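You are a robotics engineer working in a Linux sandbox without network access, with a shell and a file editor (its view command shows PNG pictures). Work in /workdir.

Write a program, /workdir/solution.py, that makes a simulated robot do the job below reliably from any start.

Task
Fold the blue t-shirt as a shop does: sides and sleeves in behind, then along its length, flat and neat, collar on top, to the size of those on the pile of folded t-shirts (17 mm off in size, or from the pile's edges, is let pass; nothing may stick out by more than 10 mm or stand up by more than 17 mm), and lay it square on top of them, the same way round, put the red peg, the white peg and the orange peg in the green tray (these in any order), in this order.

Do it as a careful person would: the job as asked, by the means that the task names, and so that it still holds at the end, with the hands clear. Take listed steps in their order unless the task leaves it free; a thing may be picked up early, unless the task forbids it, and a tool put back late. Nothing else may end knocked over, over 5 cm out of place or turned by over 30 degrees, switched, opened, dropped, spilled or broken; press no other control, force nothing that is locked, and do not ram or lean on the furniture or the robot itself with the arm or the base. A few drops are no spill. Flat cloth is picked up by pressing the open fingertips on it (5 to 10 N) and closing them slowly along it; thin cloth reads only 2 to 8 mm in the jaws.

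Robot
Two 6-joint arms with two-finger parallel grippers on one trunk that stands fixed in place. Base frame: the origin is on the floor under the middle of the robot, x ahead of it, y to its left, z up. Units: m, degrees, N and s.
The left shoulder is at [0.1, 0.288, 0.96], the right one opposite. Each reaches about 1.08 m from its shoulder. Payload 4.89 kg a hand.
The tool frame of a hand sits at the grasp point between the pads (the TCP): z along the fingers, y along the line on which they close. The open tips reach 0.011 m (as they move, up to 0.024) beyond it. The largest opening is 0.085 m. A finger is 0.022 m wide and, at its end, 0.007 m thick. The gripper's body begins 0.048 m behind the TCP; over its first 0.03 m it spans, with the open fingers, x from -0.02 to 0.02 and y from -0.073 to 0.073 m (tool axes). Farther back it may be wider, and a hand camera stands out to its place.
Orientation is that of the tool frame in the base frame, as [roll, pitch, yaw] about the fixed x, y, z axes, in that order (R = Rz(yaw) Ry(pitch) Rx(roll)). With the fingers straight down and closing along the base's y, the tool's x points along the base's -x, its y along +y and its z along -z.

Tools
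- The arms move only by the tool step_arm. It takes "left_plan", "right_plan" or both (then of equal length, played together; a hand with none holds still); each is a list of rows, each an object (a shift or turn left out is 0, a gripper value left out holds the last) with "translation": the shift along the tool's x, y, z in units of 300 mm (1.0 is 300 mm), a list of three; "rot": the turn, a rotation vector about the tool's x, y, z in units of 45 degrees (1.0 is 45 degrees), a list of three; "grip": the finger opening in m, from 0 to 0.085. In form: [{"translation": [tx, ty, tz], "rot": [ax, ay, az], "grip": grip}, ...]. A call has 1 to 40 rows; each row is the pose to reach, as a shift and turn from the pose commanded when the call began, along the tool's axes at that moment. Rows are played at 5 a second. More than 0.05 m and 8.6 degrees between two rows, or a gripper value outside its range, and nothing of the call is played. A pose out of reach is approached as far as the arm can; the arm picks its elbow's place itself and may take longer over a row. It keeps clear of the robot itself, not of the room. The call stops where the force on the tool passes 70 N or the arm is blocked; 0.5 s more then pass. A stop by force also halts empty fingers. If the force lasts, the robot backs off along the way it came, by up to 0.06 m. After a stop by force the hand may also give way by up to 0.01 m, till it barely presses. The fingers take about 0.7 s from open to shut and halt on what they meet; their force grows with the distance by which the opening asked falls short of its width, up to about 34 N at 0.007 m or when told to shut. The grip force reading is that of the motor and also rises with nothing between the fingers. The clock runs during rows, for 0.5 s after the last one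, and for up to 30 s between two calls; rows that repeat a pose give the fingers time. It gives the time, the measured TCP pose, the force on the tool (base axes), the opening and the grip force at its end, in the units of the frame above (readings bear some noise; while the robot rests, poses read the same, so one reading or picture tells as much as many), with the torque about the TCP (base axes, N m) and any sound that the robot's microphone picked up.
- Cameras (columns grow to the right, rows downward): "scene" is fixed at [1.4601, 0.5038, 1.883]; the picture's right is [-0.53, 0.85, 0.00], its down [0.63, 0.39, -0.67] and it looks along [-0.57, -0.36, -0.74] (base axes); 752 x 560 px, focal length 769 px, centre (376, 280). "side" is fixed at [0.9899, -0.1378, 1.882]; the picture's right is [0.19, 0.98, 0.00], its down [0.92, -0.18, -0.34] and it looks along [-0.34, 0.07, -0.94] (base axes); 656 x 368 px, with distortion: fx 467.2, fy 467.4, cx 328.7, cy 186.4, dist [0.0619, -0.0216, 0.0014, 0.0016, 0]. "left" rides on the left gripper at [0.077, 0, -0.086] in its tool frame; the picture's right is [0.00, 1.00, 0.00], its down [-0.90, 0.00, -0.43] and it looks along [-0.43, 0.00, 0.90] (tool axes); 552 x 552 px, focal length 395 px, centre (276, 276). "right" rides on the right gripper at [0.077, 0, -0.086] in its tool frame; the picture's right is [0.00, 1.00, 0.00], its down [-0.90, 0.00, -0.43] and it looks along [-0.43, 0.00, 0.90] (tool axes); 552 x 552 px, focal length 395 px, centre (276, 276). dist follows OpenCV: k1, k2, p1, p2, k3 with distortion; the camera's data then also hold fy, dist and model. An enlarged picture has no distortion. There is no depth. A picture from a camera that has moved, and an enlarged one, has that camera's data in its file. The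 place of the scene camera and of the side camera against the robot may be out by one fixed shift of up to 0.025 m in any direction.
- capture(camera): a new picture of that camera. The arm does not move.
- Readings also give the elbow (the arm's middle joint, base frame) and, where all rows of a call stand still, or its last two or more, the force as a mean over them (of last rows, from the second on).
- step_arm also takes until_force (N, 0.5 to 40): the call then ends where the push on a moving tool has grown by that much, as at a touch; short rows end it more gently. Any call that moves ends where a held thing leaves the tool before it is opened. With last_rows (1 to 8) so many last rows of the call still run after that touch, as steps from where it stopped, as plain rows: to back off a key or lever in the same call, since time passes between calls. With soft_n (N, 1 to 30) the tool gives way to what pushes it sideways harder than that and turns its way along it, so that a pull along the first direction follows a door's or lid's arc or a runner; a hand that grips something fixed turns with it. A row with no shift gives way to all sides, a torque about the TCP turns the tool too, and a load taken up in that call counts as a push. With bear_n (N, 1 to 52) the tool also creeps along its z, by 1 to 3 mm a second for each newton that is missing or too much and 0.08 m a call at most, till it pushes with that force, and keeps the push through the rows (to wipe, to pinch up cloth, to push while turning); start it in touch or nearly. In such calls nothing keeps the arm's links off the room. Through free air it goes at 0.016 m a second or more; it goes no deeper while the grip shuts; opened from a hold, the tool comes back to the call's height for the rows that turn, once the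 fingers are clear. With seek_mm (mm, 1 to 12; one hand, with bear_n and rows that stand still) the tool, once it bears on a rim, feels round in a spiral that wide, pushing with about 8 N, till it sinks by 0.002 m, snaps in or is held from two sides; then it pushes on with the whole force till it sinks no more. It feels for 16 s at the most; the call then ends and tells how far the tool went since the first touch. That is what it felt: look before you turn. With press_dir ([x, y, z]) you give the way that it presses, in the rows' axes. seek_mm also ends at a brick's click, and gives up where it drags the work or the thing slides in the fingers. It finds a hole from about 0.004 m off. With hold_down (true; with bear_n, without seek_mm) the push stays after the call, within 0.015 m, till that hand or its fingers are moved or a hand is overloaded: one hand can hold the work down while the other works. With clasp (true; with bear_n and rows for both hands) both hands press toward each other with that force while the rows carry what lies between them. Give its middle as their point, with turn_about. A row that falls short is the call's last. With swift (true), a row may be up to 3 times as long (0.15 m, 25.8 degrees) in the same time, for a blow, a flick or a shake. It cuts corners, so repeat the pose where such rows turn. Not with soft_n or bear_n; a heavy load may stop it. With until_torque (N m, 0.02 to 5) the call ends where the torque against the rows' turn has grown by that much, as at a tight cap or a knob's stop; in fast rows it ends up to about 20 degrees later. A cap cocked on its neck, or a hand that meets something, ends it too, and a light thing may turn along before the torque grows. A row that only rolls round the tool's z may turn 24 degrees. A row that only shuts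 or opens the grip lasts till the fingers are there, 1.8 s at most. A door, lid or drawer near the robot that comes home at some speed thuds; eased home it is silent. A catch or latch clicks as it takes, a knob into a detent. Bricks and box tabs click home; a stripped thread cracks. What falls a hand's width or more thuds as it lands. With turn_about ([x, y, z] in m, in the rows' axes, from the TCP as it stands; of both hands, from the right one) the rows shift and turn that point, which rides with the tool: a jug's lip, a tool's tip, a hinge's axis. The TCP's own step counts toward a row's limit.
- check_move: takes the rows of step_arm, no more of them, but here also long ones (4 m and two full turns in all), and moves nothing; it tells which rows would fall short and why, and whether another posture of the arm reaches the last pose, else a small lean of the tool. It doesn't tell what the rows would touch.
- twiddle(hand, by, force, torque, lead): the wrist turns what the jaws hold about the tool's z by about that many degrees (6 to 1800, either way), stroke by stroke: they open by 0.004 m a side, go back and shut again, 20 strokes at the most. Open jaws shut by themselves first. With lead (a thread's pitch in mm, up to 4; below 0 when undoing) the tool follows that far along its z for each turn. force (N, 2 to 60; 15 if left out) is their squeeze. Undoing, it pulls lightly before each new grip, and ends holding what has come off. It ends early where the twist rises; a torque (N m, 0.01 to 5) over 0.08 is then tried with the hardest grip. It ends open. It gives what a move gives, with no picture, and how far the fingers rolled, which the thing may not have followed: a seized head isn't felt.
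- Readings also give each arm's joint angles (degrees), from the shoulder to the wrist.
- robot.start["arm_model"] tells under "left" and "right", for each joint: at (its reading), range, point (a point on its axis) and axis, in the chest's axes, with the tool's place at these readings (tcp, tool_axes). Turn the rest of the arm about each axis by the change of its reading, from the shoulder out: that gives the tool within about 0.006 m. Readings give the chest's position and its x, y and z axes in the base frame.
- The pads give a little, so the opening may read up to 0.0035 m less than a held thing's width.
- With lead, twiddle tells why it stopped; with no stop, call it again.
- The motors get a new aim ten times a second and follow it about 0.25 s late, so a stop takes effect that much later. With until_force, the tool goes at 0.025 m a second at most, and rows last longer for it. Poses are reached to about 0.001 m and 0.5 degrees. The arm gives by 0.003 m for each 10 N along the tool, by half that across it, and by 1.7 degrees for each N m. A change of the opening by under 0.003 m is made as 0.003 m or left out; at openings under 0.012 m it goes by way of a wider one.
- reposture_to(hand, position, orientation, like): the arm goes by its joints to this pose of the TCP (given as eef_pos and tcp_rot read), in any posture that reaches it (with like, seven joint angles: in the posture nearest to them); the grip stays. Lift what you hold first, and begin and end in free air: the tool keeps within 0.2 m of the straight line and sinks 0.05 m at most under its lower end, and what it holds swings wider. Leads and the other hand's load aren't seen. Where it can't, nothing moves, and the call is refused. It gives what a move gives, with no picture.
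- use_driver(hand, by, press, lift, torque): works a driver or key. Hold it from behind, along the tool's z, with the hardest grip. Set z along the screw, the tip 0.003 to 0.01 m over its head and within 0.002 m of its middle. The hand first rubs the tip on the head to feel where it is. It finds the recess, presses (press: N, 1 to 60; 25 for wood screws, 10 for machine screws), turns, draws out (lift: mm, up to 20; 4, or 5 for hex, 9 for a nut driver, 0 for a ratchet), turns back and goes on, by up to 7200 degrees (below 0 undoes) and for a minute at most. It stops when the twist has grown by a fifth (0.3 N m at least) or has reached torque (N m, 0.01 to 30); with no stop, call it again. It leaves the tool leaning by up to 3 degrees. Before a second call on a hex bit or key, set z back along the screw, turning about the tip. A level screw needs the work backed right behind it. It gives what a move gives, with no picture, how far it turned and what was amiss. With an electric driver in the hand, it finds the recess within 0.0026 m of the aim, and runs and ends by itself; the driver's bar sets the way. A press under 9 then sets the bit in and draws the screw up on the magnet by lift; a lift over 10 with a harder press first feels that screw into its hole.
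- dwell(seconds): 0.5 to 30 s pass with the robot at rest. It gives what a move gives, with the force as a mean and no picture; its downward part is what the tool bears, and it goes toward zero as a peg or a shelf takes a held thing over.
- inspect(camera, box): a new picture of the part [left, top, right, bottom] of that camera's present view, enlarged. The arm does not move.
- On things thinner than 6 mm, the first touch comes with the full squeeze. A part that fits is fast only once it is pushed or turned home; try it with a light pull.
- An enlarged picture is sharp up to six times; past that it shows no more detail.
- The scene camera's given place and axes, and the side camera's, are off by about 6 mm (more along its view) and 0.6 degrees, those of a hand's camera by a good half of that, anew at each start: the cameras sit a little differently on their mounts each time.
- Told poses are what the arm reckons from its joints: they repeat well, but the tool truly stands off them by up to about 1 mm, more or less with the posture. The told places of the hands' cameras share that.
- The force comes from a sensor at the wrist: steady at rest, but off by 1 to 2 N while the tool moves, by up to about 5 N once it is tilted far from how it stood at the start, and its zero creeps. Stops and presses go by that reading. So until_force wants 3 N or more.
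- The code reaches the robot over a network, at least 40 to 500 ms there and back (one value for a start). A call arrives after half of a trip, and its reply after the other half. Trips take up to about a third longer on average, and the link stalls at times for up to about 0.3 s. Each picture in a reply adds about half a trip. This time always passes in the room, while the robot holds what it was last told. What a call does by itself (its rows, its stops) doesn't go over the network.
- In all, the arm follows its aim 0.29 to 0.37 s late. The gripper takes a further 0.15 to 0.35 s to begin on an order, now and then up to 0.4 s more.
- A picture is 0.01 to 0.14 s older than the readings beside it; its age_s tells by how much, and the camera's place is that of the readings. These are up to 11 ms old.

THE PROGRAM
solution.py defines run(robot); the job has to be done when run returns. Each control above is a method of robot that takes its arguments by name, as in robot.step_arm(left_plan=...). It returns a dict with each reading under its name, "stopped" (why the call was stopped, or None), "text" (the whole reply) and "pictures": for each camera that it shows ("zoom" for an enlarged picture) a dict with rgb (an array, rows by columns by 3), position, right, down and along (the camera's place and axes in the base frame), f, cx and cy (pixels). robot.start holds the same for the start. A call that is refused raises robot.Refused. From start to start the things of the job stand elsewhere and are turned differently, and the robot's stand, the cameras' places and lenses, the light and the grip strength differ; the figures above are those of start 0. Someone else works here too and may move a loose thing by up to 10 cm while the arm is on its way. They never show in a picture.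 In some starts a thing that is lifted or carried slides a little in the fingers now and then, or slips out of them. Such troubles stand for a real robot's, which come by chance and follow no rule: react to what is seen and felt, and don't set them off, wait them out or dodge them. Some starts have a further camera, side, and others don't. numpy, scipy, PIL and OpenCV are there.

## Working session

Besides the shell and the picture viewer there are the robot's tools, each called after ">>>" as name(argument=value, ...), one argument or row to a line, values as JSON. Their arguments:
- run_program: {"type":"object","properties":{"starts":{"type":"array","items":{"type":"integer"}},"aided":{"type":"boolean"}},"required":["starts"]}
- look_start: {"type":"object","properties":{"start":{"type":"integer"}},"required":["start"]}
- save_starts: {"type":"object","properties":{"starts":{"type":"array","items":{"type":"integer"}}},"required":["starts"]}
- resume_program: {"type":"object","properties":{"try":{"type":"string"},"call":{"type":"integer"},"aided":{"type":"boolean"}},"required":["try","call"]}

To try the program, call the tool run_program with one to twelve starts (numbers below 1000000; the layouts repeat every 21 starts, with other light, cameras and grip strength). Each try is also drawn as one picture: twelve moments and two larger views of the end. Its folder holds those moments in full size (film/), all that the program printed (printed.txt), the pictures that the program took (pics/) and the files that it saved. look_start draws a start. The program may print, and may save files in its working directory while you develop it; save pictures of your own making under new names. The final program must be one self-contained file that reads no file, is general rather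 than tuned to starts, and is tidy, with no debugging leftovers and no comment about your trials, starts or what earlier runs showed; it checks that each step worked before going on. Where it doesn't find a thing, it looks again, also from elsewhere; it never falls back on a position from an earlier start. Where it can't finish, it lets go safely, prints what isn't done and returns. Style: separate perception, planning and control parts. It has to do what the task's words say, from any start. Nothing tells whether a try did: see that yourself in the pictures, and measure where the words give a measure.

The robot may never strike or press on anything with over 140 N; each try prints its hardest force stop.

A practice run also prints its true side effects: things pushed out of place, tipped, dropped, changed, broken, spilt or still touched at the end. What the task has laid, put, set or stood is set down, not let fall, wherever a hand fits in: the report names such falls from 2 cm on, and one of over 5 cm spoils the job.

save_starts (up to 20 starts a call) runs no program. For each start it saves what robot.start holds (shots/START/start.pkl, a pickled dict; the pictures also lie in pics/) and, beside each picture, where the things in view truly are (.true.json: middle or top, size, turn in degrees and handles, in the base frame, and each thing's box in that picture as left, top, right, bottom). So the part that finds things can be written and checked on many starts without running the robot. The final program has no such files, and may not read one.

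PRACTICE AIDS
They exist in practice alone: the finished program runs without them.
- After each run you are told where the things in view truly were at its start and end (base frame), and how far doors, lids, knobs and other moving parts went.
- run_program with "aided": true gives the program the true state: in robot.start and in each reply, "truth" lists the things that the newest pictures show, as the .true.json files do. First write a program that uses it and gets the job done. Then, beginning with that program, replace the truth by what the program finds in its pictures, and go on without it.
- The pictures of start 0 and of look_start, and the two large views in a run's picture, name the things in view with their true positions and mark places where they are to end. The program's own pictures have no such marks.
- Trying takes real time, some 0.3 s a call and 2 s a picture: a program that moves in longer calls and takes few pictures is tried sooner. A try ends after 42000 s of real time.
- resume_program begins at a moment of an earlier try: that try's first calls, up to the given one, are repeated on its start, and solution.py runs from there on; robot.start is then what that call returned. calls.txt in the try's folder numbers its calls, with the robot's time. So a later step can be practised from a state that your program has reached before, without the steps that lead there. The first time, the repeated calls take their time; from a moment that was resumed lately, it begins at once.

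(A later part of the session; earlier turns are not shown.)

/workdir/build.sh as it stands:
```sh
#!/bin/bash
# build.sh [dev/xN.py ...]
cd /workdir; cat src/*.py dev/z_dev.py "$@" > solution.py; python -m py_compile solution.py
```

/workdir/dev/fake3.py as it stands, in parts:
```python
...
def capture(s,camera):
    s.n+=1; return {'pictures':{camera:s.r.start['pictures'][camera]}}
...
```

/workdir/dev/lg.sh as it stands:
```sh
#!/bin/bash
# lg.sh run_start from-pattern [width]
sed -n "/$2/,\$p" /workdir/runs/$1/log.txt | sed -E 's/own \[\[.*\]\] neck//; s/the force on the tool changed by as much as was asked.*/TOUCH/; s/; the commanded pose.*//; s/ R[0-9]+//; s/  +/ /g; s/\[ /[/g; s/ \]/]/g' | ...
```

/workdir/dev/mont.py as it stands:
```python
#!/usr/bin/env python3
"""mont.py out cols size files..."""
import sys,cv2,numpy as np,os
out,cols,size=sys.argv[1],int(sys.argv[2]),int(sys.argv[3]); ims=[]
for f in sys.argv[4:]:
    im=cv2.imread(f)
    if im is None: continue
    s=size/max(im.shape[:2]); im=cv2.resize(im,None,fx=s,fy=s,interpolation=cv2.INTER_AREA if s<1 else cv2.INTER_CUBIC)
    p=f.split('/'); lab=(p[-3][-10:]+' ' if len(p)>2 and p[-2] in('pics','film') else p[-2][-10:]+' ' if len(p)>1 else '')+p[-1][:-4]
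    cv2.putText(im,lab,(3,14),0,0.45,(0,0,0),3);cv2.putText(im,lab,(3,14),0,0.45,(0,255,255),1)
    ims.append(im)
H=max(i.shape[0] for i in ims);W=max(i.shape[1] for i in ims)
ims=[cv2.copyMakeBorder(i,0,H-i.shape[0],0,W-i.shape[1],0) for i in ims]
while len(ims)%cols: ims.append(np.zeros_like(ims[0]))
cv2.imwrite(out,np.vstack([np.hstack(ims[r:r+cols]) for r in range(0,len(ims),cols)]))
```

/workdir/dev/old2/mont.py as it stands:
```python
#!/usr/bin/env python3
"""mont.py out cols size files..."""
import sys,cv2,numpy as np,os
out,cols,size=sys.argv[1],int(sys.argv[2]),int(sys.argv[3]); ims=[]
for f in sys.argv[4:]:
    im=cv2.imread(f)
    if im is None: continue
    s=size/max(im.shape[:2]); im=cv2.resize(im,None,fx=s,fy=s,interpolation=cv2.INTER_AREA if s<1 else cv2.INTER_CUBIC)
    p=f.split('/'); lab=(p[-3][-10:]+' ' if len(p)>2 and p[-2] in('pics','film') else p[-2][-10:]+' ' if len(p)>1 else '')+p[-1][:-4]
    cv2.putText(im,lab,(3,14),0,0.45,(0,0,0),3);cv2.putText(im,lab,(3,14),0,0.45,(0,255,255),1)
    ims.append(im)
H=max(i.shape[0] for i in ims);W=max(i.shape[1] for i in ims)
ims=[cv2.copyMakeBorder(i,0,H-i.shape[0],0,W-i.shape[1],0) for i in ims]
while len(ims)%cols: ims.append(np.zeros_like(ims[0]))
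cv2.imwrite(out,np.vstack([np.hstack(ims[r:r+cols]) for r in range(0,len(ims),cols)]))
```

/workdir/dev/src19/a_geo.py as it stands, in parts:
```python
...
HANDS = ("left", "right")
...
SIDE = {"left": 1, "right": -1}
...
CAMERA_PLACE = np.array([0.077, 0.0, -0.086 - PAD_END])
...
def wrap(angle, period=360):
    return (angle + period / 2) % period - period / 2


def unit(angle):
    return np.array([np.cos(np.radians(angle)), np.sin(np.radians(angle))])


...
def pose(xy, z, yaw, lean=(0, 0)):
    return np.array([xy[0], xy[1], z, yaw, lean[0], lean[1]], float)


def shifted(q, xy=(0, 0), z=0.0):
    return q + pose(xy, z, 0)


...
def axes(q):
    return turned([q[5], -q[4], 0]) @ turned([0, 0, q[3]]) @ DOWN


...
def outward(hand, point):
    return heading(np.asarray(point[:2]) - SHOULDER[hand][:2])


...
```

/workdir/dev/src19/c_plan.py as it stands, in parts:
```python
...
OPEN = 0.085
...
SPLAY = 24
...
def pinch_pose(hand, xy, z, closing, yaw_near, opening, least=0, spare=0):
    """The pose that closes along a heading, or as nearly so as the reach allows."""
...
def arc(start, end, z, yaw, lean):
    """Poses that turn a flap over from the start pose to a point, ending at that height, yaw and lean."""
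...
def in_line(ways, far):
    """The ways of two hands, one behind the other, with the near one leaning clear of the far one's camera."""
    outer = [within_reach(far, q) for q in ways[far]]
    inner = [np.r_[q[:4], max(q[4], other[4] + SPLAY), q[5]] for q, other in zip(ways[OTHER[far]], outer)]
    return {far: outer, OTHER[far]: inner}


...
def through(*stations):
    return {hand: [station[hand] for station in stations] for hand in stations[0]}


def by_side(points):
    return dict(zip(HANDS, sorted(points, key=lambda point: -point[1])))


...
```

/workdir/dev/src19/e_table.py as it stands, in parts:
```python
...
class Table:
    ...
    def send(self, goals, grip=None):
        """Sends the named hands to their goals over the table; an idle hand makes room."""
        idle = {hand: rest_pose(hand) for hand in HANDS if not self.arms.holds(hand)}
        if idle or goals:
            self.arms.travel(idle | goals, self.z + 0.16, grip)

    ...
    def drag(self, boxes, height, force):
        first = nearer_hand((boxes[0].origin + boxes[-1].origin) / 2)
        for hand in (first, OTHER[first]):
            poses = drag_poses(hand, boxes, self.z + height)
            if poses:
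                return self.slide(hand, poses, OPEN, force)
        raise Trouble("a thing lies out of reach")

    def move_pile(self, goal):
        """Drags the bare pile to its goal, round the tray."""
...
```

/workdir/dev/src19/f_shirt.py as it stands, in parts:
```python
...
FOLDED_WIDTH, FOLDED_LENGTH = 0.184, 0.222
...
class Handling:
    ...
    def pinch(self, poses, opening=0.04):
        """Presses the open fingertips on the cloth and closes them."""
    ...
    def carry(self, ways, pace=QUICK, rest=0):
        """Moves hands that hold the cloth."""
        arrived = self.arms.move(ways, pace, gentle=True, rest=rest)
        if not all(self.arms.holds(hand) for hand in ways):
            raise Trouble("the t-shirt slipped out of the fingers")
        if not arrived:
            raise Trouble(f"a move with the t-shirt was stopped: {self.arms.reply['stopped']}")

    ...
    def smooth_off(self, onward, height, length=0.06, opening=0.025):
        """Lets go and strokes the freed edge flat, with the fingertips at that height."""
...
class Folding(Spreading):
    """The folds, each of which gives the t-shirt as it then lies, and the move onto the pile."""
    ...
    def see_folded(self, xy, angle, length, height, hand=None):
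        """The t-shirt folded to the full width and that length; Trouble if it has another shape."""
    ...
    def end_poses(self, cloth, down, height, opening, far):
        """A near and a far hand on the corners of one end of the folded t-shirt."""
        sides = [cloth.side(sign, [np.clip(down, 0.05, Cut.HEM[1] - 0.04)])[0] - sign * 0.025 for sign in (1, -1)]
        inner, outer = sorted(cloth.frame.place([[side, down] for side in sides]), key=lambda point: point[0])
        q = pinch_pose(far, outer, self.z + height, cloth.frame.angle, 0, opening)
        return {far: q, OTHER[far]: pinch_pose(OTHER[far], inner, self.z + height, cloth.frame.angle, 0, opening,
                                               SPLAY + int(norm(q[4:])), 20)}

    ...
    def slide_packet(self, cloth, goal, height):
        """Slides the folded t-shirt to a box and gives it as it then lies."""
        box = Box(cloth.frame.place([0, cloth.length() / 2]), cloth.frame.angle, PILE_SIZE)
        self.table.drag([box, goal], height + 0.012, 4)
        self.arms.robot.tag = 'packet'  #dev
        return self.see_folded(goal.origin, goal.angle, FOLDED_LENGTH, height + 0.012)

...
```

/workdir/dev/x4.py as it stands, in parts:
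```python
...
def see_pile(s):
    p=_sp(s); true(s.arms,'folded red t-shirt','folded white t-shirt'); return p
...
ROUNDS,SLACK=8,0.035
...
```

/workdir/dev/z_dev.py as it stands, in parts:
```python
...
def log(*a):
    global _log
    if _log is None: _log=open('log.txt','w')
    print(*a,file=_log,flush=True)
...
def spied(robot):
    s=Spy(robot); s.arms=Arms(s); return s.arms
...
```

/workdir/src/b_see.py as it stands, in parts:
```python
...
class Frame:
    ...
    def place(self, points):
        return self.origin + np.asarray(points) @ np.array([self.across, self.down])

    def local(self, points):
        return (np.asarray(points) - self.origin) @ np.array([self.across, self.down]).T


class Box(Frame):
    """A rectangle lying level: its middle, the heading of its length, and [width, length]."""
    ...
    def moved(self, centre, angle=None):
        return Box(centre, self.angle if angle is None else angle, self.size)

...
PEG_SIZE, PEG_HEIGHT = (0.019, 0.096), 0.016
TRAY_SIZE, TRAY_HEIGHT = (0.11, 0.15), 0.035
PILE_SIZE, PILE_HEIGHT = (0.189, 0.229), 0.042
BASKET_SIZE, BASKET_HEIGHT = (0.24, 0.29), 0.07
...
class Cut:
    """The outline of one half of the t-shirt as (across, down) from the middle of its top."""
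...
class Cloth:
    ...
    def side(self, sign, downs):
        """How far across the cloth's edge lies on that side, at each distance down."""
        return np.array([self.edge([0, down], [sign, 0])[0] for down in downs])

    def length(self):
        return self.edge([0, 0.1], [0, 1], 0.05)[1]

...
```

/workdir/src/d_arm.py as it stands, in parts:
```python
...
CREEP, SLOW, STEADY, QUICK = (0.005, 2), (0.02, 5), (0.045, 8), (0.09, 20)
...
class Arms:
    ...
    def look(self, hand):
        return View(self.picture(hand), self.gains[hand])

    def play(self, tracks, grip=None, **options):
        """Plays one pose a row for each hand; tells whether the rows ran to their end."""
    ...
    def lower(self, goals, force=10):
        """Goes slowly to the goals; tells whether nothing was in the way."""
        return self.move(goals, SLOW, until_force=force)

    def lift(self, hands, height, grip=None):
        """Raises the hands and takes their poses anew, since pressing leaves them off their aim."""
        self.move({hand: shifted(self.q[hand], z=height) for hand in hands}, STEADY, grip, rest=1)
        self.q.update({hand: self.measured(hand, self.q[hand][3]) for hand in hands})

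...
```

```bash
cd /workdir; cat > dev/res.py <<'E'


class DevTable(Table):
    def __init__(s, arms, pile=None):
        s.arms, s.z, s.edge, s.topped = arms, 0.7402, 0.58, False
        arms.gains = {'right': np.array([1.054, 1, 0.890]), 'left': np.array([1.058, 1, 0.830])}
        s.top = Box([0.93, -0.3025], 90, [0.7, 1.325])
        s.tray = Box([0.68, -0.69], -90, TRAY_SIZE)
        s.pile_home = Box([0.919, -0.686], 151, PILE_SIZE); s.pile = pile or s.pile_home
        s.basket = Box([1.121, 0.239], 0, BASKET_SIZE); s.basket_home = Box([0.907, 0.124], -4, BASKET_SIZE)
        s.pegs = {c: Box([0.652, y], 0, PEG_SIZE) for c, y in (('red', -0.492), ('white', -0.442), ('orange', -0.391))}

SC = {'position': None}
def zoom(a, tag, xy, half=0.2, cam='scene', z=0.77):
    s = a.robot
    if cam not in SC:
        SC[cam] = s.r.capture(camera=cam)['pictures'][cam]; s.n += 1
    p = SC[cam]; loc = np.array([p['right'], p['down'], p['along']]) @ (np.r_[xy[:2], z] - p['position'])
    c = np.array([p['cx'], p['cy']]) + p['f'] * loc[:2] / loc[2]; r = p['f'] * half / loc[2]
    H, W = p['rgb'].shape[:2]
    box = [int(max(c[0] - r, 0)), int(max(c[1] - 0.8 * r, 0)), int(min(c[0] + r, W - 1)), int(min(c[1] + 0.8 * r, H - 1))]
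    rep = s.r.inspect(camera=cam, box=box); s.n += 1
    t = {t['name']: t for t in rep.get('truth', [])}.get('blue t-shirt')
    log(f'#{s.n} ZOOM', tag, t and {k: t[k] for k in t if k != 'name'})
    im = rep['pictures']['zoom']['rgb']
    cv2.imwrite(f'z{s.n:03d}_{tag}.png', (255 * (im[..., ::-1] / 255.) ** 0.7).astype(np.uint8))

def oblique(sh, tag, xy, z, hand, turn=0, dist=0.3, lean=50):
    a = sh.arms; away = outward(hand, xy) + turn
    q = pose((0, 0), 0, away, lean * unit(away))
    pitch = np.radians(90 - lean - 25.5 + 14)
    q[:3] = np.r_[xy[:2], z] - np.r_[dist * np.cos(pitch) * unit(away), -dist * np.sin(pitch)] - axes(q) @ CAMERA_PLACE
    q[2] = max(q[2], sh.z + 0.1)
    sh.table.send({hand: q}, {hand: OPEN}); a.robot.tag = tag; a.look(hand)

def begin(robot, pile=None):
    a = spied(robot); t = DevTable(a, pile); sh = Folding(t)
    return a, t, sh
E
cat > dev/x5.py <<'E'

def fold_collar(self, cloth, hold=0.03, opening=0.045, short=0.0, lean=35):
    frame, far = cloth.frame, "left" if self.wing > 0 else "right"
    poses = self.end_poses(cloth, hold, 0.001, opening, far)
    self.pinch(poses, opening)
    zoom(self.arms, 'pinched', frame.place([0, 0.1]))
    goal = 2 * (FOLDED_LENGTH + 0.018) - 0.018 - (hold + opening / 2) - short
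    self.carry(in_line({hand: arc(q, q[:2] + (goal - hold) * frame.down, self.z + 0.03, q[3],
                                  (hand != far) * SPLAY * unit(q[3]) - lean * frame.down)
                        for hand, q in poses.items()}, far), STEADY)
    mid = frame.place([0, 0.35])
    zoom(self.arms, 'over', mid)
    self.smooth_off(frame.down, 0.018, 0.06)
    self.table.send({})
    zoom(self.arms, 'done', mid)
    self.arms.robot.tag = 'front'
    return self.see_folded(mid, frame.angle + 180, FOLDED_LENGTH, 0.012)

def run(robot):
    global SLACK
    a, t, sh = begin(robot); a.robot.n = 163; SLACK = 0.1
    a.robot.tag = 'strip'
    cloth = sh.see_folded(np.array([0.71, -0.08]), 87, Cut.HEM[1], 0.01)
    zoom(a, 'strip', [0.71, -0.08], 0.26)
    cloth = fold_collar(sh, cloth)
    mid = cloth.frame.place([0, 0.11])
    oblique(sh, 'obl', mid, 0.76, 'right'); oblique(sh, 'obl', mid, 0.76, 'left')
    log('PAT')
    for across in (0.05, -0.05):
        p = cloth.frame.place([across, cloth.length() - 0.02])
        q = pinch_pose('right', p, sh.z + 0.004, cloth.frame.angle + 90, 0, 0.04)
        t.send({'right': shifted(q, z=0.06)}, {'right': 0.04})
        a.lower({'right': shifted(q, z=-0.02)}, 15)
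        a.play({'right': [a.q['right']] * 5}); a.lift(['right'], 0.07)
    t.send({}); zoom(a, 'patted', mid)
    oblique(sh, 'obl', mid, 0.76, 'right')
E
./build.sh dev/res.py dev/x5.py
```

```text
(no output)
```

>>> resume_program(
  try="019_start29",
  call=163,
  aided=true,
)

```text
start 29: the program ran to its end; ended at 401 s after 33 calls; force stops 0; side effects: none; picture: runs/020_start29/film.png
truly, at the start (base frame, m): blue t-shirt middle [0.904, 0.129, 0.775], its own corners (two of the hem, then the upper outer ends) [[0.95, 0.105, 0.747], [0.885, 0.116, 0.747], [0.817, 0.116, 0.747], [0.972, 0.161, 0.747]], the middle of its top edge [0.85, 0.149, 0.768], 20% lying open; red peg middle [0.651, 0.222, 0.748], turned -29.0 degrees; peg dish top [0.68, -0.69, 0.744], turned -90.0 degrees; white peg middle [0.669, 0.101, 0.748], turned -12.0 degrees; orange peg middle [0.748, -0.121, 0.748], turned -115.0 degrees; wicker basket middle [0.905, 0.124, 0.775], turned -5.0 degrees
truly, at the end (base frame, m): blue t-shirt middle [0.72, 0.057, 0.752], its own corners (two of the hem, then the upper outer ends) [[0.682, 0.113, 0.75], [0.739, 0.097, 0.747], [0.77, 0.111, 0.754], [0.752, 0.114, 0.762]], the middle of its top edge [0.722, 0.184, 0.742], 30% lying open; red peg middle [0.652, -0.492, 0.748], turned 0.0 degrees; peg dish top [0.68, -0.69, 0.744], turned -90.0 degrees; white peg middle [0.649, -0.442, 0.748], turned -1.0 degrees; orange peg middle [0.651, -0.391, 0.748], turned -180.0 degrees
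```

```bash
cd /workdir; ls runs/020_start29; dev/lg.sh 020_start29 '#' 260; python dev/mont.py tmp/m.png 3 520 runs/020_start29/z*.png runs/020_start29/v*front.png runs/020_start29/v*obl.png
```

```text
calls.txt
film
film.png
log.txt
pics
printed.txt
solution.py
v165_strip.json
v165_strip.png
v180_front.json
v180_front.png
v182_obl.json
v182_obl.png
v184_obl.json
v184_obl.png
v196_obl.json
v196_obl.png
z167_strip.png
z172_pinched.png
z174_over.png
z178_done.png
z194_patted.png
#164 t340+1.0 1r | r [0.753 -0.086 1.07] [0 -11 1] F[-0.8 -0.1 -0.4] w0.0851 
#165 PIC right strip [0.695, -0.287, 0.742] top 0.774
 fit [0.7 -0.288] 87.2 1 0.99
 folded 0.421 [0.192 0.187 0.187 0.186 0.182] [0.097 0.093 0.093 0.093 0.091]
#167 ZOOM strip {'centre': [0.71, -0.091, 0.747], 'corners': [[0.795, -0.281, 0.745], [0.806, 0.135, 0.754], [0.629, 0.146, 0.742], [0.602, -0.269, 0.754]], 'top_z': 0.774, 'own_corners': [[0.681, 0.134, 0.756], [0.742, 0.117, 0.747], [0.686, -0.192, 0.753], [
#168 t345+4.3 10r | l [0.625 -0.253 0.801] [-3 23 -1] F[-0.1 1.7 -0.4] w0.0448 | r [0.771 -0.262 0.802] [-3 0 0] F[-0.8 -0.1 -0.9] w0.0452 
#169 t348+3.1 3r | l [0.63 -0.255 0.752] [-3 24 -1] F[-0.6 1.7 0.2] w0.0448 | r [0.771 -0.261 0.746] [-3 0 0] F[-0.9 0.6 1.5] w0.0452 
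#170 t349+1.1 1r | l [0.63 -0.255 0.75] [-3 24 -1] F[-0.9 1.8 5.1] w0.0452 | r [0.772 -0.261 0.745] [-3 0 1] F[-1.9 0.8 7.2] w0.0456 
#171 t352+3.6 1r | l [0.63 -0.255 0.752] [-3 24 -1] F[-0.4 1.7 7.6] w0.0032 | r [0.772 -0.26 0.748] [-3 0 0] F[-2.3 1.6 13.4] w0.0047 
#172 ZOOM pinched {'centre': [0.709, -0.109, 0.747], 'corners': [[0.788, -0.269, 0.76], [0.803, 0.118, 0.755], [0.626, 0.127, 0.743], [0.609, -0.271, 0.747]], 'top_z': 0.772, 'own_corners': [[0.678, 0.115, 0.756], [0.739, 0.098, 0.747], [0.688, -0.211, 0.754],
#173 t358+5.6 22r | l [0.649 0.125 0.77] [-3 36 -36] F[-1.6 3.1 0.1] w0.0032 | r [0.789 0.118 0.771] [-3 11 -18] F[-0.1 2.2 0.4] w0.0044 
#174 ZOOM over {'centre': [0.721, 0.053, 0.754], 'corners': [[0.806, -0.048, 0.764], [0.808, 0.123, 0.759], [0.626, 0.126, 0.741], [0.62, -0.045, 0.761]], 'top_z': 0.794, 'own_corners': [[0.682, 0.114, 0.748], [0.739, 0.097, 0.747], [0.771, 0.109, 0.749], [0.7
#175 t360+1.8 3r | l [0.649 0.124 0.773] [-3 36 -36] F[-1.8 2.8 -0.1] w0.0253 | r [0.789 0.118 0.773] [-3 11 -18] F[-0.1 2. -1.] w0.0256 
#176 t362+2.6 9r | l [0.65 0.195 0.801] [-3 37 -12] F[-0.8 2.3 0.] w0.0253 | r [0.792 0.188 0.795] [-3 14 -4] F[0.3 1.3 -1.2] w0.0256 
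#177 t366+3.7 10r 
#178 ZOOM done {'centre': [0.72, 0.058, 0.753], 'corners': [[0.62, -0.045, 0.761], [0.806, -0.047, 0.765], [0.81, 0.172, 0.757], [0.622, 0.162, 0.749]], 'top_z': 0.778, 'own_corners': [[0.682, 0.113, 0.75], [0.739, 0.097, 0.747], [0.769, 0.112, 0.754], [0.751,
#179 t369+2.7 7r | l [0.77 0.06 0.992] [0 -12 0] F[-0.2 -0.9 0.] w0.0851 
#180 PIC left front [0.722, 0.184, 0.742] top 0.778
 fit [0.717 0.17] 268.5 1 0.78
 folded 0.224 [0.182 0.189 0.193 0.194 0.192] [0.091 0.096 0.099 0.098 0.098]
#181 t372+2.9 7r | r [0.607 -0.019 0.894] [36 40 30] F[0.7 0.5 1.] w0.0851 
#182 PIC right obl [0.722, 0.184, 0.742] top 0.778
#183 t374+2.6 7r | l [0.597 0.125 0.894] [-29 44 -24] F[-1.3 3.2 0.4] w0.0851 
#184 PIC left obl [0.722, 0.184, 0.742] top 0.778
PAT
#185 t377+3.0 8r | r [0.761 -0.036 0.806] [89 0 0] F[-0.7 0.1 -1.1] w0.0401 
#186 t381+3.8 5r | r [0.763 -0.036 0.751] [88 1 0] F[-0.9 -0.2 3.5] w0.0405 stopped in row 5 (right hand): TOUCH
#187 t383+1.8 5r | r [0.762 -0.036 0.751] [88 0 0] F[-0.7 -0.1 2.9] w0.0405 
#188 t385+2.3 3r | r [0.761 -0.036 0.818] [89 0 0] F[-0.5 0.4 -1.3] w0.0401 
#189 t387+1.7 4r | r [0.662 -0.032 0.807] [88 0 0] F[-0.4 0.4 -1.] w0.0401 
#190 t391+3.8 5r | r [0.663 -0.032 0.75] [88 0 0] F[-0.2 0. 3.7] w0.0405 stopped in row 5 (right hand): TOUCH
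#191 t393+1.8 5r | r [0.662 -0.032 0.75] [88 0 0] F[0.5 0.3 3.6] w0.0409 
#192 t394+1.4 3r | r [0.662 -0.032 0.819] [88 0 0] F[-0.2 0.5 -1.] w0.0401 
#193 t397+3.4 8r 
#194 ZOOM patted {'centre': [0.72, 0.057, 0.752], 'corners': [[0.623, -0.047, 0.757], [0.806, -0.051, 0.755], [0.812, 0.17, 0.756], [0.621, 0.162, 0.749]], 'top_z': 0.777, 'own_corners': [[0.682, 0.113, 0.75], [0.739, 0.097, 0.747], [0.77, 0.111, 0.754], [0.75
#195 t401+3.4 7r | r [0.607 -0.019 0.893] [36 40 30] F[0.7 0.4 1.1] w0.0851 
#196 PIC right obl [0.722, 0.184, 0.742] top 0.777
```

View /workdir/tmp/m.png

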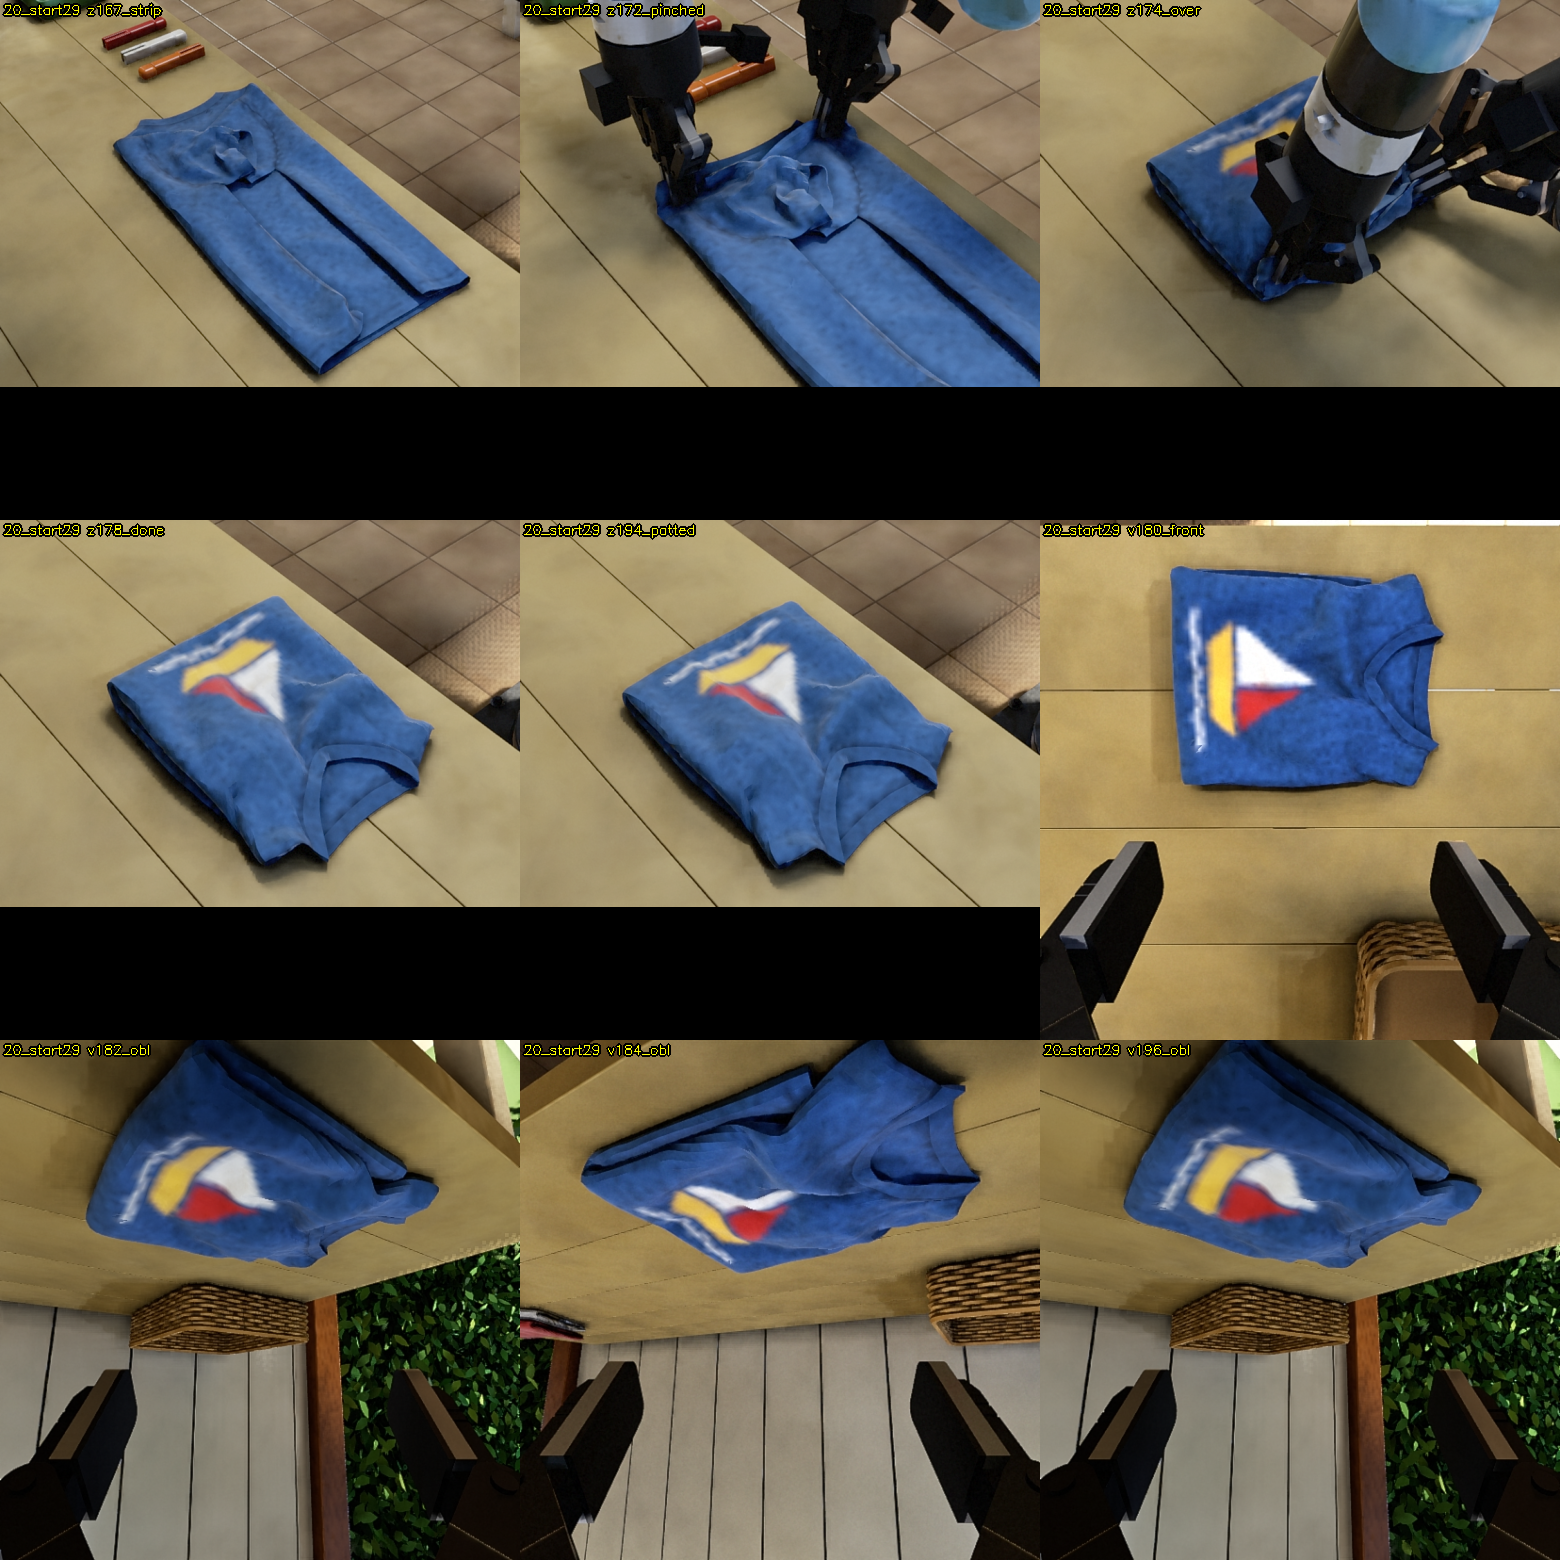

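```bash
cd /workdir; sed -n '162,$p' runs/020_start29/calls.txt | tr '\n' ';' | cut -c1-900
cat > dev/x6.py <<'E'

def pat(sh, hand, p, closing, z, force=8, opening=0.04):
    a, t = sh.arms, sh.table
    q = pinch_pose(hand, p, z, closing, outward(hand, p), opening)
    t.send({hand: shifted(q, z=0.05)}, {hand: opening})
    a.lower({hand: shifted(q, z=-0.01)}, force); a.lift([hand], 0.05)

def pull_onto(self, cloth, pile, hold=0.012, opening=0.05, lean=30):
    frame, end = cloth.frame, cloth.length()
    sides = [cloth.side(sign, [end - 0.03])[0] - sign * 0.024 for sign in (1, -1)]
    middle = np.mean([cloth.side(sign, np.linspace(0.05, end - 0.03, 4)) for sign in (1, -1)])
    points = by_side(frame.place([[side, end - hold] for side in sides]))
    poses = {hand: pinch_pose(hand, point, self.z + 0.002, frame.angle, -90 * SIDE[hand], opening) for hand, point in points.items()}
    log('   poses', poses)
    self.pinch(poses, opening)
    zoom(self.arms, 'pinched', frame.place([0, 0.2]))
    turn = wrap(pile.angle - frame.angle)
    def over(down, z, tilt):
        return {hand: pose(pile.place([frame.local(points[hand])[0] - middle, down]), self.z + PILE_HEIGHT + z, q[3] + turn, q[4:] - tilt * pile.down) for hand, q in poses.items()}
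    lifted = {hand: shifted(self.arms.q[hand], 0.015 * frame.down, PILE_HEIGHT + 0.02) for hand in HANDS}
    self.carry(through(lifted, over(-0.09, 0.03, 15), over(0.0, 0.028, lean)), SLOW)
    zoom(self.arms, 'half', pile.place([0, -0.08]), 0.24)
    self.carry(through(over(0.06, 0.024, lean), over(0.113 - hold - 0.005, 0.014, lean)), SLOW)
    zoom(self.arms, 'there', pile.origin)
    self.smooth_off(pile.down, PILE_HEIGHT + 0.016, 0.04)

def run(robot):
    global SLACK
    a, t, sh = begin(robot); a.robot.n = 179; SLACK = 0.1
    a.robot.tag = 'packet'
    cloth = sh.see_folded(np.array([0.72, 0.06]), 268, FOLDED_LENGTH, 0.012)
    y0 = -0.13
    cloth = sh.slide_packet(cloth, Box([sh.edge + 0.385, y0], 180, PILE_SIZE), 0)
    zoom(a, 'slid', [sh.edge + 0.385, y0])
    t.pile = t.see_pile()
    goal = t.pile.moved([sh.edge + 0.125, y0], 180)
    t.drag([t.pile, t.pile.moved([0.92, -0.42], 180), t.pile.moved([0.86, -0.36], 180), t.pile.moved([0.72, -0.245], 180), goal], PILE_HEIGHT, 15)
    t.pile = goal; t.move_pile(goal)
    a.robot.tag = 'packet'
    cloth = sh.see_folded(sh.xy, 180, FOLDED_LENGTH, 0.012)
    pull_onto(sh, cloth, t.pile)
    t.topped = True; t.send({}); zoom(a, 'on', t.pile.origin); zoom(a, 'onside', t.pile.origin, cam='side')
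    a.robot.tag = 'pile'
    cloth = sh.see_folded(t.pile.origin, 180, FOLDED_LENGTH, PILE_HEIGHT + 0.012)
    for p in ([0, 0.115], [0, 0.15], [0.05, cloth.length() - 0.02], [-0.05, cloth.length() - 0.02]):
        pat(sh, 'right', cloth.frame.place(p), 90, sh.z + PILE_HEIGHT + 0.004)
    t.send({}); zoom(a, 'patted', t.pile.origin)
    oblique(sh, 'obl', t.pile.origin, 0.8, 'right'); oblique(sh, 'obl', t.pile.origin, 0.8, 'left')
    t.drag([t.pile, t.pile.moved(t.pile.origin + [0.2, -0.1], 165)], PILE_HEIGHT + 0.012, 16)
    t.send({}); zoom(a, 'dragged', t.pile.origin + [0.15, -0.08], 0.25)
E
./build.sh dev/res.py dev/x6.py
```

```text
162 336.9 s step_arm;163 339.4 s step_arm;164 340.4 s step_arm;165 340.6 s capture;166 341.2 s capture;167 341.5 s inspect;168 344.7 s step_arm;169 347.8 s step_arm;170 348.9 s step_arm;171 352.5 s step_arm;172 352.7 s inspect;173 358.1 s step_arm;174 358.3 s inspect;175 359.9 s step_arm;176 362.5 s step_arm;177 366.2 s step_arm;178 366.4 s inspect;179 368.9 s step_arm;180 369.1 s capture;181 371.8 s step_arm;182 372.1 s capture;183 374.4 s step_arm;184 374.8 s capture;185 377.4 s step_arm;186 381.2 s step_arm;187 383.0 s step_arm;188 385.3 s step_arm;189 387.0 s step_arm;190 390.8 s step_arm;191 392.6 s step_arm;192 394.0 s step_arm;193 397.4 s step_arm;194 397.6 s inspect;195 400.8 s step_arm;196 401.0 s capture;
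```

```bash
cd /workdir; cat > dev/x6.py <<'E'

def pat(sh, hand, p, closing, z, force=8, opening=0.04):
    a, t = sh.arms, sh.table
    q = pinch_pose(hand, p, z, closing, outward(hand, p), opening)
    t.send({hand: shifted(q, z=0.05)}, {hand: opening})
    a.lower({hand: shifted(q, z=-0.01)}, force); a.lift([hand], 0.05)

def pull_onto(self, cloth, pile, hold=0.012, opening=0.05, lean=30):
    frame, end, far = cloth.frame, cloth.length(), "right"
    middle = np.mean([cloth.side(sign, np.linspace(0.05, end - 0.03, 4)) for sign in (1, -1)])
    poses = self.end_poses(cloth, end - hold, 0.002, opening, far)
    log('   poses', poses)
    self.pinch(poses, opening)
    zoom(self.arms, 'pinched', frame.place([0, 0.2]))
    turn = wrap(pile.angle - frame.angle)
    def over(down, z, tilt):
        return {hand: pose(pile.place([frame.local(q[:2])[0] - middle, down]), self.z + PILE_HEIGHT + z, q[3] + turn, q[4:] - tilt * pile.down) for hand, q in poses.items()}
    lifted = {hand: shifted(self.arms.q[hand], 0.015 * frame.down, PILE_HEIGHT + 0.02) for hand in HANDS}
    self.carry(in_line(through(lifted, over(-0.09, 0.03, 15), over(0.0, 0.028, lean)), far), SLOW)
    zoom(self.arms, 'half', pile.place([0, -0.08]), 0.24)
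    self.carry(in_line(through(over(0.06, 0.024, lean), over(0.113 - hold - 0.005, 0.014, lean)), far), SLOW)
    zoom(self.arms, 'there', pile.origin)
    self.smooth_off(pile.down, PILE_HEIGHT + 0.016, 0.04)

def run(robot):
    global SLACK
    a, t, sh = begin(robot); a.robot.n = 179; SLACK = 0.1
    t.move_pile(t.pile.moved([0.717, -0.195], 268.5))
    a.robot.tag = 'packet'
    cloth = sh.see_folded(np.array([0.72, 0.06]), 268, FOLDED_LENGTH, 0.016)
    pull_onto(sh, cloth, t.pile)
    t.topped = True; t.send({}); zoom(a, 'on', t.pile.origin); zoom(a, 'onside', t.pile.origin, cam='side')
    a.robot.tag = 'pile'
    cloth = sh.see_folded(t.pile.origin, 270, FOLDED_LENGTH, PILE_HEIGHT + 0.012)
    for p in ([0, 0.1], [0, 0.14], [0.05, cloth.length() - 0.02], [-0.05, cloth.length() - 0.02]):
        pat(sh, 'right', cloth.frame.place(p), 0, sh.z + PILE_HEIGHT + 0.004)
    t.send({}); zoom(a, 'patted', t.pile.origin)
    oblique(sh, 'obl', t.pile.origin, 0.8, 'right'); oblique(sh, 'obl', t.pile.origin, 0.8, 'left')
    t.drag([t.pile, t.pile.moved(t.pile.origin + [0.18, -0.05], 220)], PILE_HEIGHT + 0.012, 16)
    t.send({}); zoom(a, 'dragged', t.pile.origin + [0.12, -0.04], 0.25)
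E
./build.sh dev/res.py dev/x6.py
```

```text
(no output)
```

>>> resume_program(
  try="020_start29",
  call=179,
  aided=true,
)

```text
start 29: the program ran to its end; ended at 477 s after 54 calls; force stops 0; side effects: tee pile was pushed out of place; picture: runs/021_start29/film.png
truly, at the start (base frame, m): blue t-shirt middle [0.904, 0.129, 0.775], its own corners (two of the hem, then the upper outer ends) [[0.95, 0.105, 0.747], [0.885, 0.116, 0.747], [0.817, 0.116, 0.747], [0.972, 0.161, 0.747]], the middle of its top edge [0.85, 0.149, 0.768], 20% lying open; red peg middle [0.651, 0.222, 0.748], turned -29.0 degrees; peg dish top [0.68, -0.69, 0.744], turned -90.0 degrees; white peg middle [0.669, 0.101, 0.748], turned -12.0 degrees; orange peg middle [0.748, -0.121, 0.748], turned -115.0 degrees; wicker basket middle [0.905, 0.124, 0.775], turned -5.0 degrees
truly, at the end (base frame, m): blue t-shirt middle [0.867, -0.221, 0.768], its own corners (two of the hem, then the upper outer ends) [[0.868, -0.153, 0.756], [0.916, -0.199, 0.77], [0.9, -0.189, 0.751], [0.942, -0.203, 0.762]], the middle of its top edge [0.956, -0.13, 0.768], 23% lying open; red peg middle [0.652, -0.492, 0.748], turned 0.0 degrees; peg dish top [0.68, -0.69, 0.744], turned -90.0 degrees; white peg middle [0.649, -0.442, 0.748], turned -1.0 degrees; orange peg middle [0.651, -0.391, 0.748], turned -180.0 degrees; green tray middle [0.68, -0.69, 0.757], turned -90.0 degrees
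```

```bash
cd /workdir; R=$(ls runs | tail -1); dev/lg.sh $R '#' 300 | cut -c1-330; python dev/mont.py tmp/m.png 4 400 runs/$R/z*.png runs/$R/v*_pile.png runs/$R/v*obl.png
```

```text
#180 t372+3.5 7r | r [0.898 -0.664 1.022] [-1 5 -5] F[-0.1 0.3 -1.] w0.0851 
#181 PIC right the_pile
 found pile [0.919 -0.685] 150.5
#182 t376+3.3 5r | r [0.917 -0.687 0.811] [-76 0 0] F[-0.5 0.1 -0.8] w0.0851 
#183 t378+2.7 4r | r [0.917 -0.687 0.772] [-76 0 0] F[-0.5 0.4 -0.7] w0.0851 stopped in row 4 (right hand): TOUCH
#184 t387+8.8 40r | r [0.81 -0.194 0.765] [42 1 0] F[6.5 0.4 16.3] w0.0864 
#185 t389+2.0 6r | r [0.717 -0.195 0.765] [42 1 0] F[5.8 0.4 14.5] w0.0864 
#186 t391+1.4 3r | r [0.714 -0.196 0.806] [42 -1 0] F[-0.7 0.2 -1.2] w0.0851 stopped in row 3 (right hand): the held thing left the tool
#187 t392+1.6 4r | r [0.77 -0.196 1.019] [0 -12 0] F[-1.3 -0.2 -0.9] w0.0851 
#188 PIC right the_pile
 found pile [0.726 -0.19] 266.1
#189 t396+3.7 7r | l [0.766 0.064 0.997] [0 -10 -1] F[-0.7 -0.9 0.6] w0.0851 
#190 PIC left packet [0.722, 0.184, 0.742] top 0.778
 fit [0.717 0.171] 268.7 1 0.81
 folded 0.224 [0.18 0.188 0.192 0.192 0.191] [0.09 0.095 0.097 0.097 0.096]
 poses {'right': array([0.782, -0.043, 0.743, -1.278, 0. , -0.]), 'left': array([0.641, -0.039, 0.747, -1.278, 23.994, -0.535])}
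#191 t399+3.3 8r | l [0.641 -0.039 0.807] [-1 24 -1] F[-0.2 0.8 0.2] w0.0503 | r [0.783 -0.042 0.802] [-1 0 0] F[-0.4 0.5 -0.9] w0.05 
#192 t402+3.1 3r | l [0.641 -0.039 0.753] [-1 24 0] F[-0.8 0.9 3.2] w0.0503 | r [0.784 -0.043 0.749] [-1 0 0] F[-0.2 0.6 5.2] w0.0503 
#193 t403+1.1 1r | l [0.641 -0.039 0.751] [-1 24 0] F[-0.9 1.9 9.6] w0.0507 | r [0.784 -0.041 0.747] [-1 0 1] F[-1.9 2.2 10.5] w0.0511 
#194 t404+1.0 1r | r [0.784 -0.041 0.747] [-1 0 1] F[-2.7 1.7 9.9] w0.0507 
#195 t406+2.0 1r | l [0.641 -0.04 0.754] [-1 24 0] F[-0.9 3. 14.4] w0.0065 | r [0.785 -0.041 0.751] [-1 1 1] F[0.1 2.7 14.] w0.0065 
#197 ZOOM pinched {'centre': [0.721, 0.043, 0.752], 'corners': [[0.621, -0.046, 0.741], [0.809, -0.047, 0.748], [0.815, 0.153, 0.758], [0.622, 0.151, 0.751]], 'top_z': 0.777, 'own_corners': [[0.682, 0.098, 0.749], [0.74, 0.083, 0.748], [0.773, 0.094, 0.755], [0.755, 0.097, 0.764]], 'lies_open': 0.28
#198 t413+6.2 19r | l [0.655 -0.185 0.811] [-4 26 29] F[1.3 1.1 -0.9] w0.0061 | r [0.796 -0.195 0.81] [-4 2 30] F[0. -0.6 0.] w0.0061 
#199 ZOOM half {'centre': [0.738, -0.105, 0.779], 'corners': [[0.814, -0.202, 0.819], [0.839, -0.008, 0.758], [0.642, 0.005, 0.748], [0.633, -0.191, 0.814]], 'top_z': 0.829, 'own_corners': [[0.7, -0.053, 0.751], [0.759, -0.069, 0.749], [0.794, -0.063, 0.757], [0.771, -0.054, 0.766]], 'lies_open': 0.
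#200 t416+3.0 9r | l [0.649 -0.281 0.798] [-4 28 21] F[0.8 2.2 2.1] w0.0061 | r [0.79 -0.291 0.797] [-4 2 30] F[-0.3 0.7 1.6] w0.0061 
#201 ZOOM there {'centre': [0.73, -0.196, 0.79], 'corners': [[0.808, -0.298, 0.805], [0.83, -0.098, 0.778], [0.635, -0.091, 0.755], [0.627, -0.285, 0.801]], 'top_z': 0.817, 'own_corners': [[0.695, -0.132, 0.781], [0.751, -0.149, 0.787], [0.787, -0.15, 0.792], [0.763, -0.142, 0.801]], 'lies_open': 0.
#202 t417+1.8 3r | l [0.648 -0.282 0.799] [-4 28 21] F[0.5 1.1 -0.9] w0.0249 | r [0.79 -0.291 0.799] [-4 2 30] F[-0.2 -1.1 0.3] w0.0253 
#203 t420+3.0 7r | l [0.645 -0.332 0.839] [-4 27 5] F[-0.1 1.1 -0.2] w0.0249 | r [0.786 -0.341 0.835] [-4 1 9] F[-0.5 0.1 -0.8] w0.0253 
#204 t424+3.2 11r 
#205 ZOOM on {'centre': [0.73, -0.196, 0.79], 'corners': [[0.81, -0.306, 0.787], [0.829, -0.098, 0.776], [0.635, -0.092, 0.752], [0.626, -0.296, 0.789]], 'top_z': 0.817, 'own_corners': [[0.695, -0.132, 0.78], [0.751, -0.149, 0.787], [0.787, -0.149, 0.792], [0.763, -0.141, 0.8]], 'lies_open': 0.28, '
#207 ZOOM onside {'centre': [0.73, -0.196, 0.79], 'corners': [[0.81, -0.306, 0.787], [0.829, -0.098, 0.776], [0.635, -0.092, 0.752], [0.626, -0.296, 0.789]], 'top_z': 0.817, 'own_corners': [[0.695, -0.132, 0.78], [0.751, -0.149, 0.787], [0.787, -0.149, 0.792], [0.763, -0.141, 0.8]], 'lies_open': 0.2
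#208 t427+3.3 6r | r [0.78 -0.189 1.033] [0 -12 0] F[-1.3 -0.3 -0.8] w0.0851 
#209 PIC right pile [0.742, -0.1, 0.742] top 0.817
 fit [0.738 -0.083] 265.7 1 0.79
 folded 0.221 [0.186 0.194 0.192 0.188 0.187] [0.093 0.096 0.095 0.094 0.094]
#210 t429+2.5 6r | r [0.73 -0.182 0.839] [90 0 0] F[-0.5 0. -0.6] w0.0409 
#211 t432+3.1 4r | r [0.731 -0.182 0.793] [90 0 0] F[-0.7 0.1 2.5] w0.0409 stopped in row 4 (right hand): TOUCH
#212 t434+1.4 3r | r [0.731 -0.182 0.842] [90 0 0] F[-0.8 0.2 -1.1] w0.0409 
#213 t435+1.2 2r | r [0.728 -0.222 0.84] [90 0 0] F[-0.3 0.1 -0.3] w0.0409 
#214 t438+3.2 4r | r [0.728 -0.222 0.791] [90 0 0] F[-0.8 -0.2 2.6] w0.0409 stopped in row 4 (right hand): TOUCH
#215 t440+1.4 3r | r [0.728 -0.222 0.839] [90 0 0] F[-0.6 0.5 -1.4] w0.0409 
#216 t442+2.3 3r | r [0.772 -0.287 0.839] [90 0 0] F[-0.6 0. -0.6] w0.0409 
#217 t445+3.1 4r | r [0.773 -0.287 0.794] [90 0 0] F[-1. 0.1 2.5] w0.0409 stopped in row 4 (right hand): TOUCH
#218 t446+1.4 3r | r [0.772 -0.287 0.842] [90 0 0] F[-0.5 0.2 -1.5] w0.0409 
#219 t448+1.4 3r | r [0.673 -0.279 0.839] [90 0 0] F[-0.7 0.1 -1.1] w0.0409 
#220 t451+3.1 4r | r [0.674 -0.279 0.792] [90 0 0] F[-0.9 -0.1 3.2] w0.0409 stopped in row 4 (right hand): TOUCH
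#221 t452+1.4 3r | r [0.673 -0.279 0.842] [90 0 0] F[-0.7 0.3 -1.] w0.0409 
#222 t455+2.3 7r 
#223 ZOOM patted {'centre': [0.73, -0.196, 0.789], 'corners': [[0.81, -0.306, 0.786], [0.829, -0.096, 0.773], [0.634, -0.092, 0.752], [0.626, -0.296, 0.789]], 'top_z': 0.814, 'own_corners': [[0.695, -0.131, 0.78], [0.751, -0.148, 0.787], [0.789, -0.147, 0.793], [0.763, -0.139, 0.797]], 'lies_open': 
#224 t458+2.9 4r | r [0.6 -0.234 0.934] [19 47 16] F[1.2 1.1 0.6] w0.0851 
#225 PIC right obl [0.741, -0.098, 0.742] top 0.814
#226 t461+3.8 8r | l [0.627 -0.1 0.934] [-43 37 -34] F[-2.1 2.6 -0.1] w0.0847 
#227 PIC left obl [0.741, -0.098, 0.742] top 0.814
#228 t465+3.8 9r | r [0.727 -0.189 0.825] [42 0 0] F[-0.3 0.6 -0.5] w0.0851 
#229 t468+2.9 4r | r [0.727 -0.19 0.781] [42 0 0] F[-0.8 -0.2 1.5] w0.0851 stopped in row 4 (right hand): TOUCH
#230 t472+3.6 13r | r [0.906 -0.24 0.755] [-4 0 0] F[-1.6 0. 0.5] w0.0851 
 SHORT clock: 471.7
left_eef_pos: [0.4806, 0.5491, 1.0706]
left_tcp_rot: [-179.8, -0.2, -160.2]
left_wrist_force: [-0.6, -0.8, 0.6]
left_ft_torque: [0.09, -0.1, 0.0]
left_gripper_width: 0.0847
left_grip_force: 0.0
left_joint angles: [-34.9, -9.0, 0.0, 108.8, 99.6, 89.9, -15.0]
left_elbow: [0.0098, 0.3762, 1.38]
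right_eef_pos: [0.9063, -0.2401, 0.7754]
right_tcp_rot: [179.9, -0.1, 176.0]
right_wrist_force
#231 t474+2.2 3r | r [0.905 -0.241 0.805] [-4 0 0] F[-0.2 0.3 -1.4] w0.0851 
#232 t476+2.6 8r 
#233 ZOOM dragged {'centre': [0.867, -0.221, 0.768], 'corners': [[0.843, -0.334, 0.772], [0.969, -0.135, 0.757], [0.883, -0.094, 0.751], [0.744, -0.249, 0.8]], 'top_z': 0.811, 'own_corners': [[0.868, -0.153, 0.756], [0.916, -0.199, 0.77], [0.9, -0.189, 0.751], [0.942, -0.203, 0.762]], 'lies_open': 0
```

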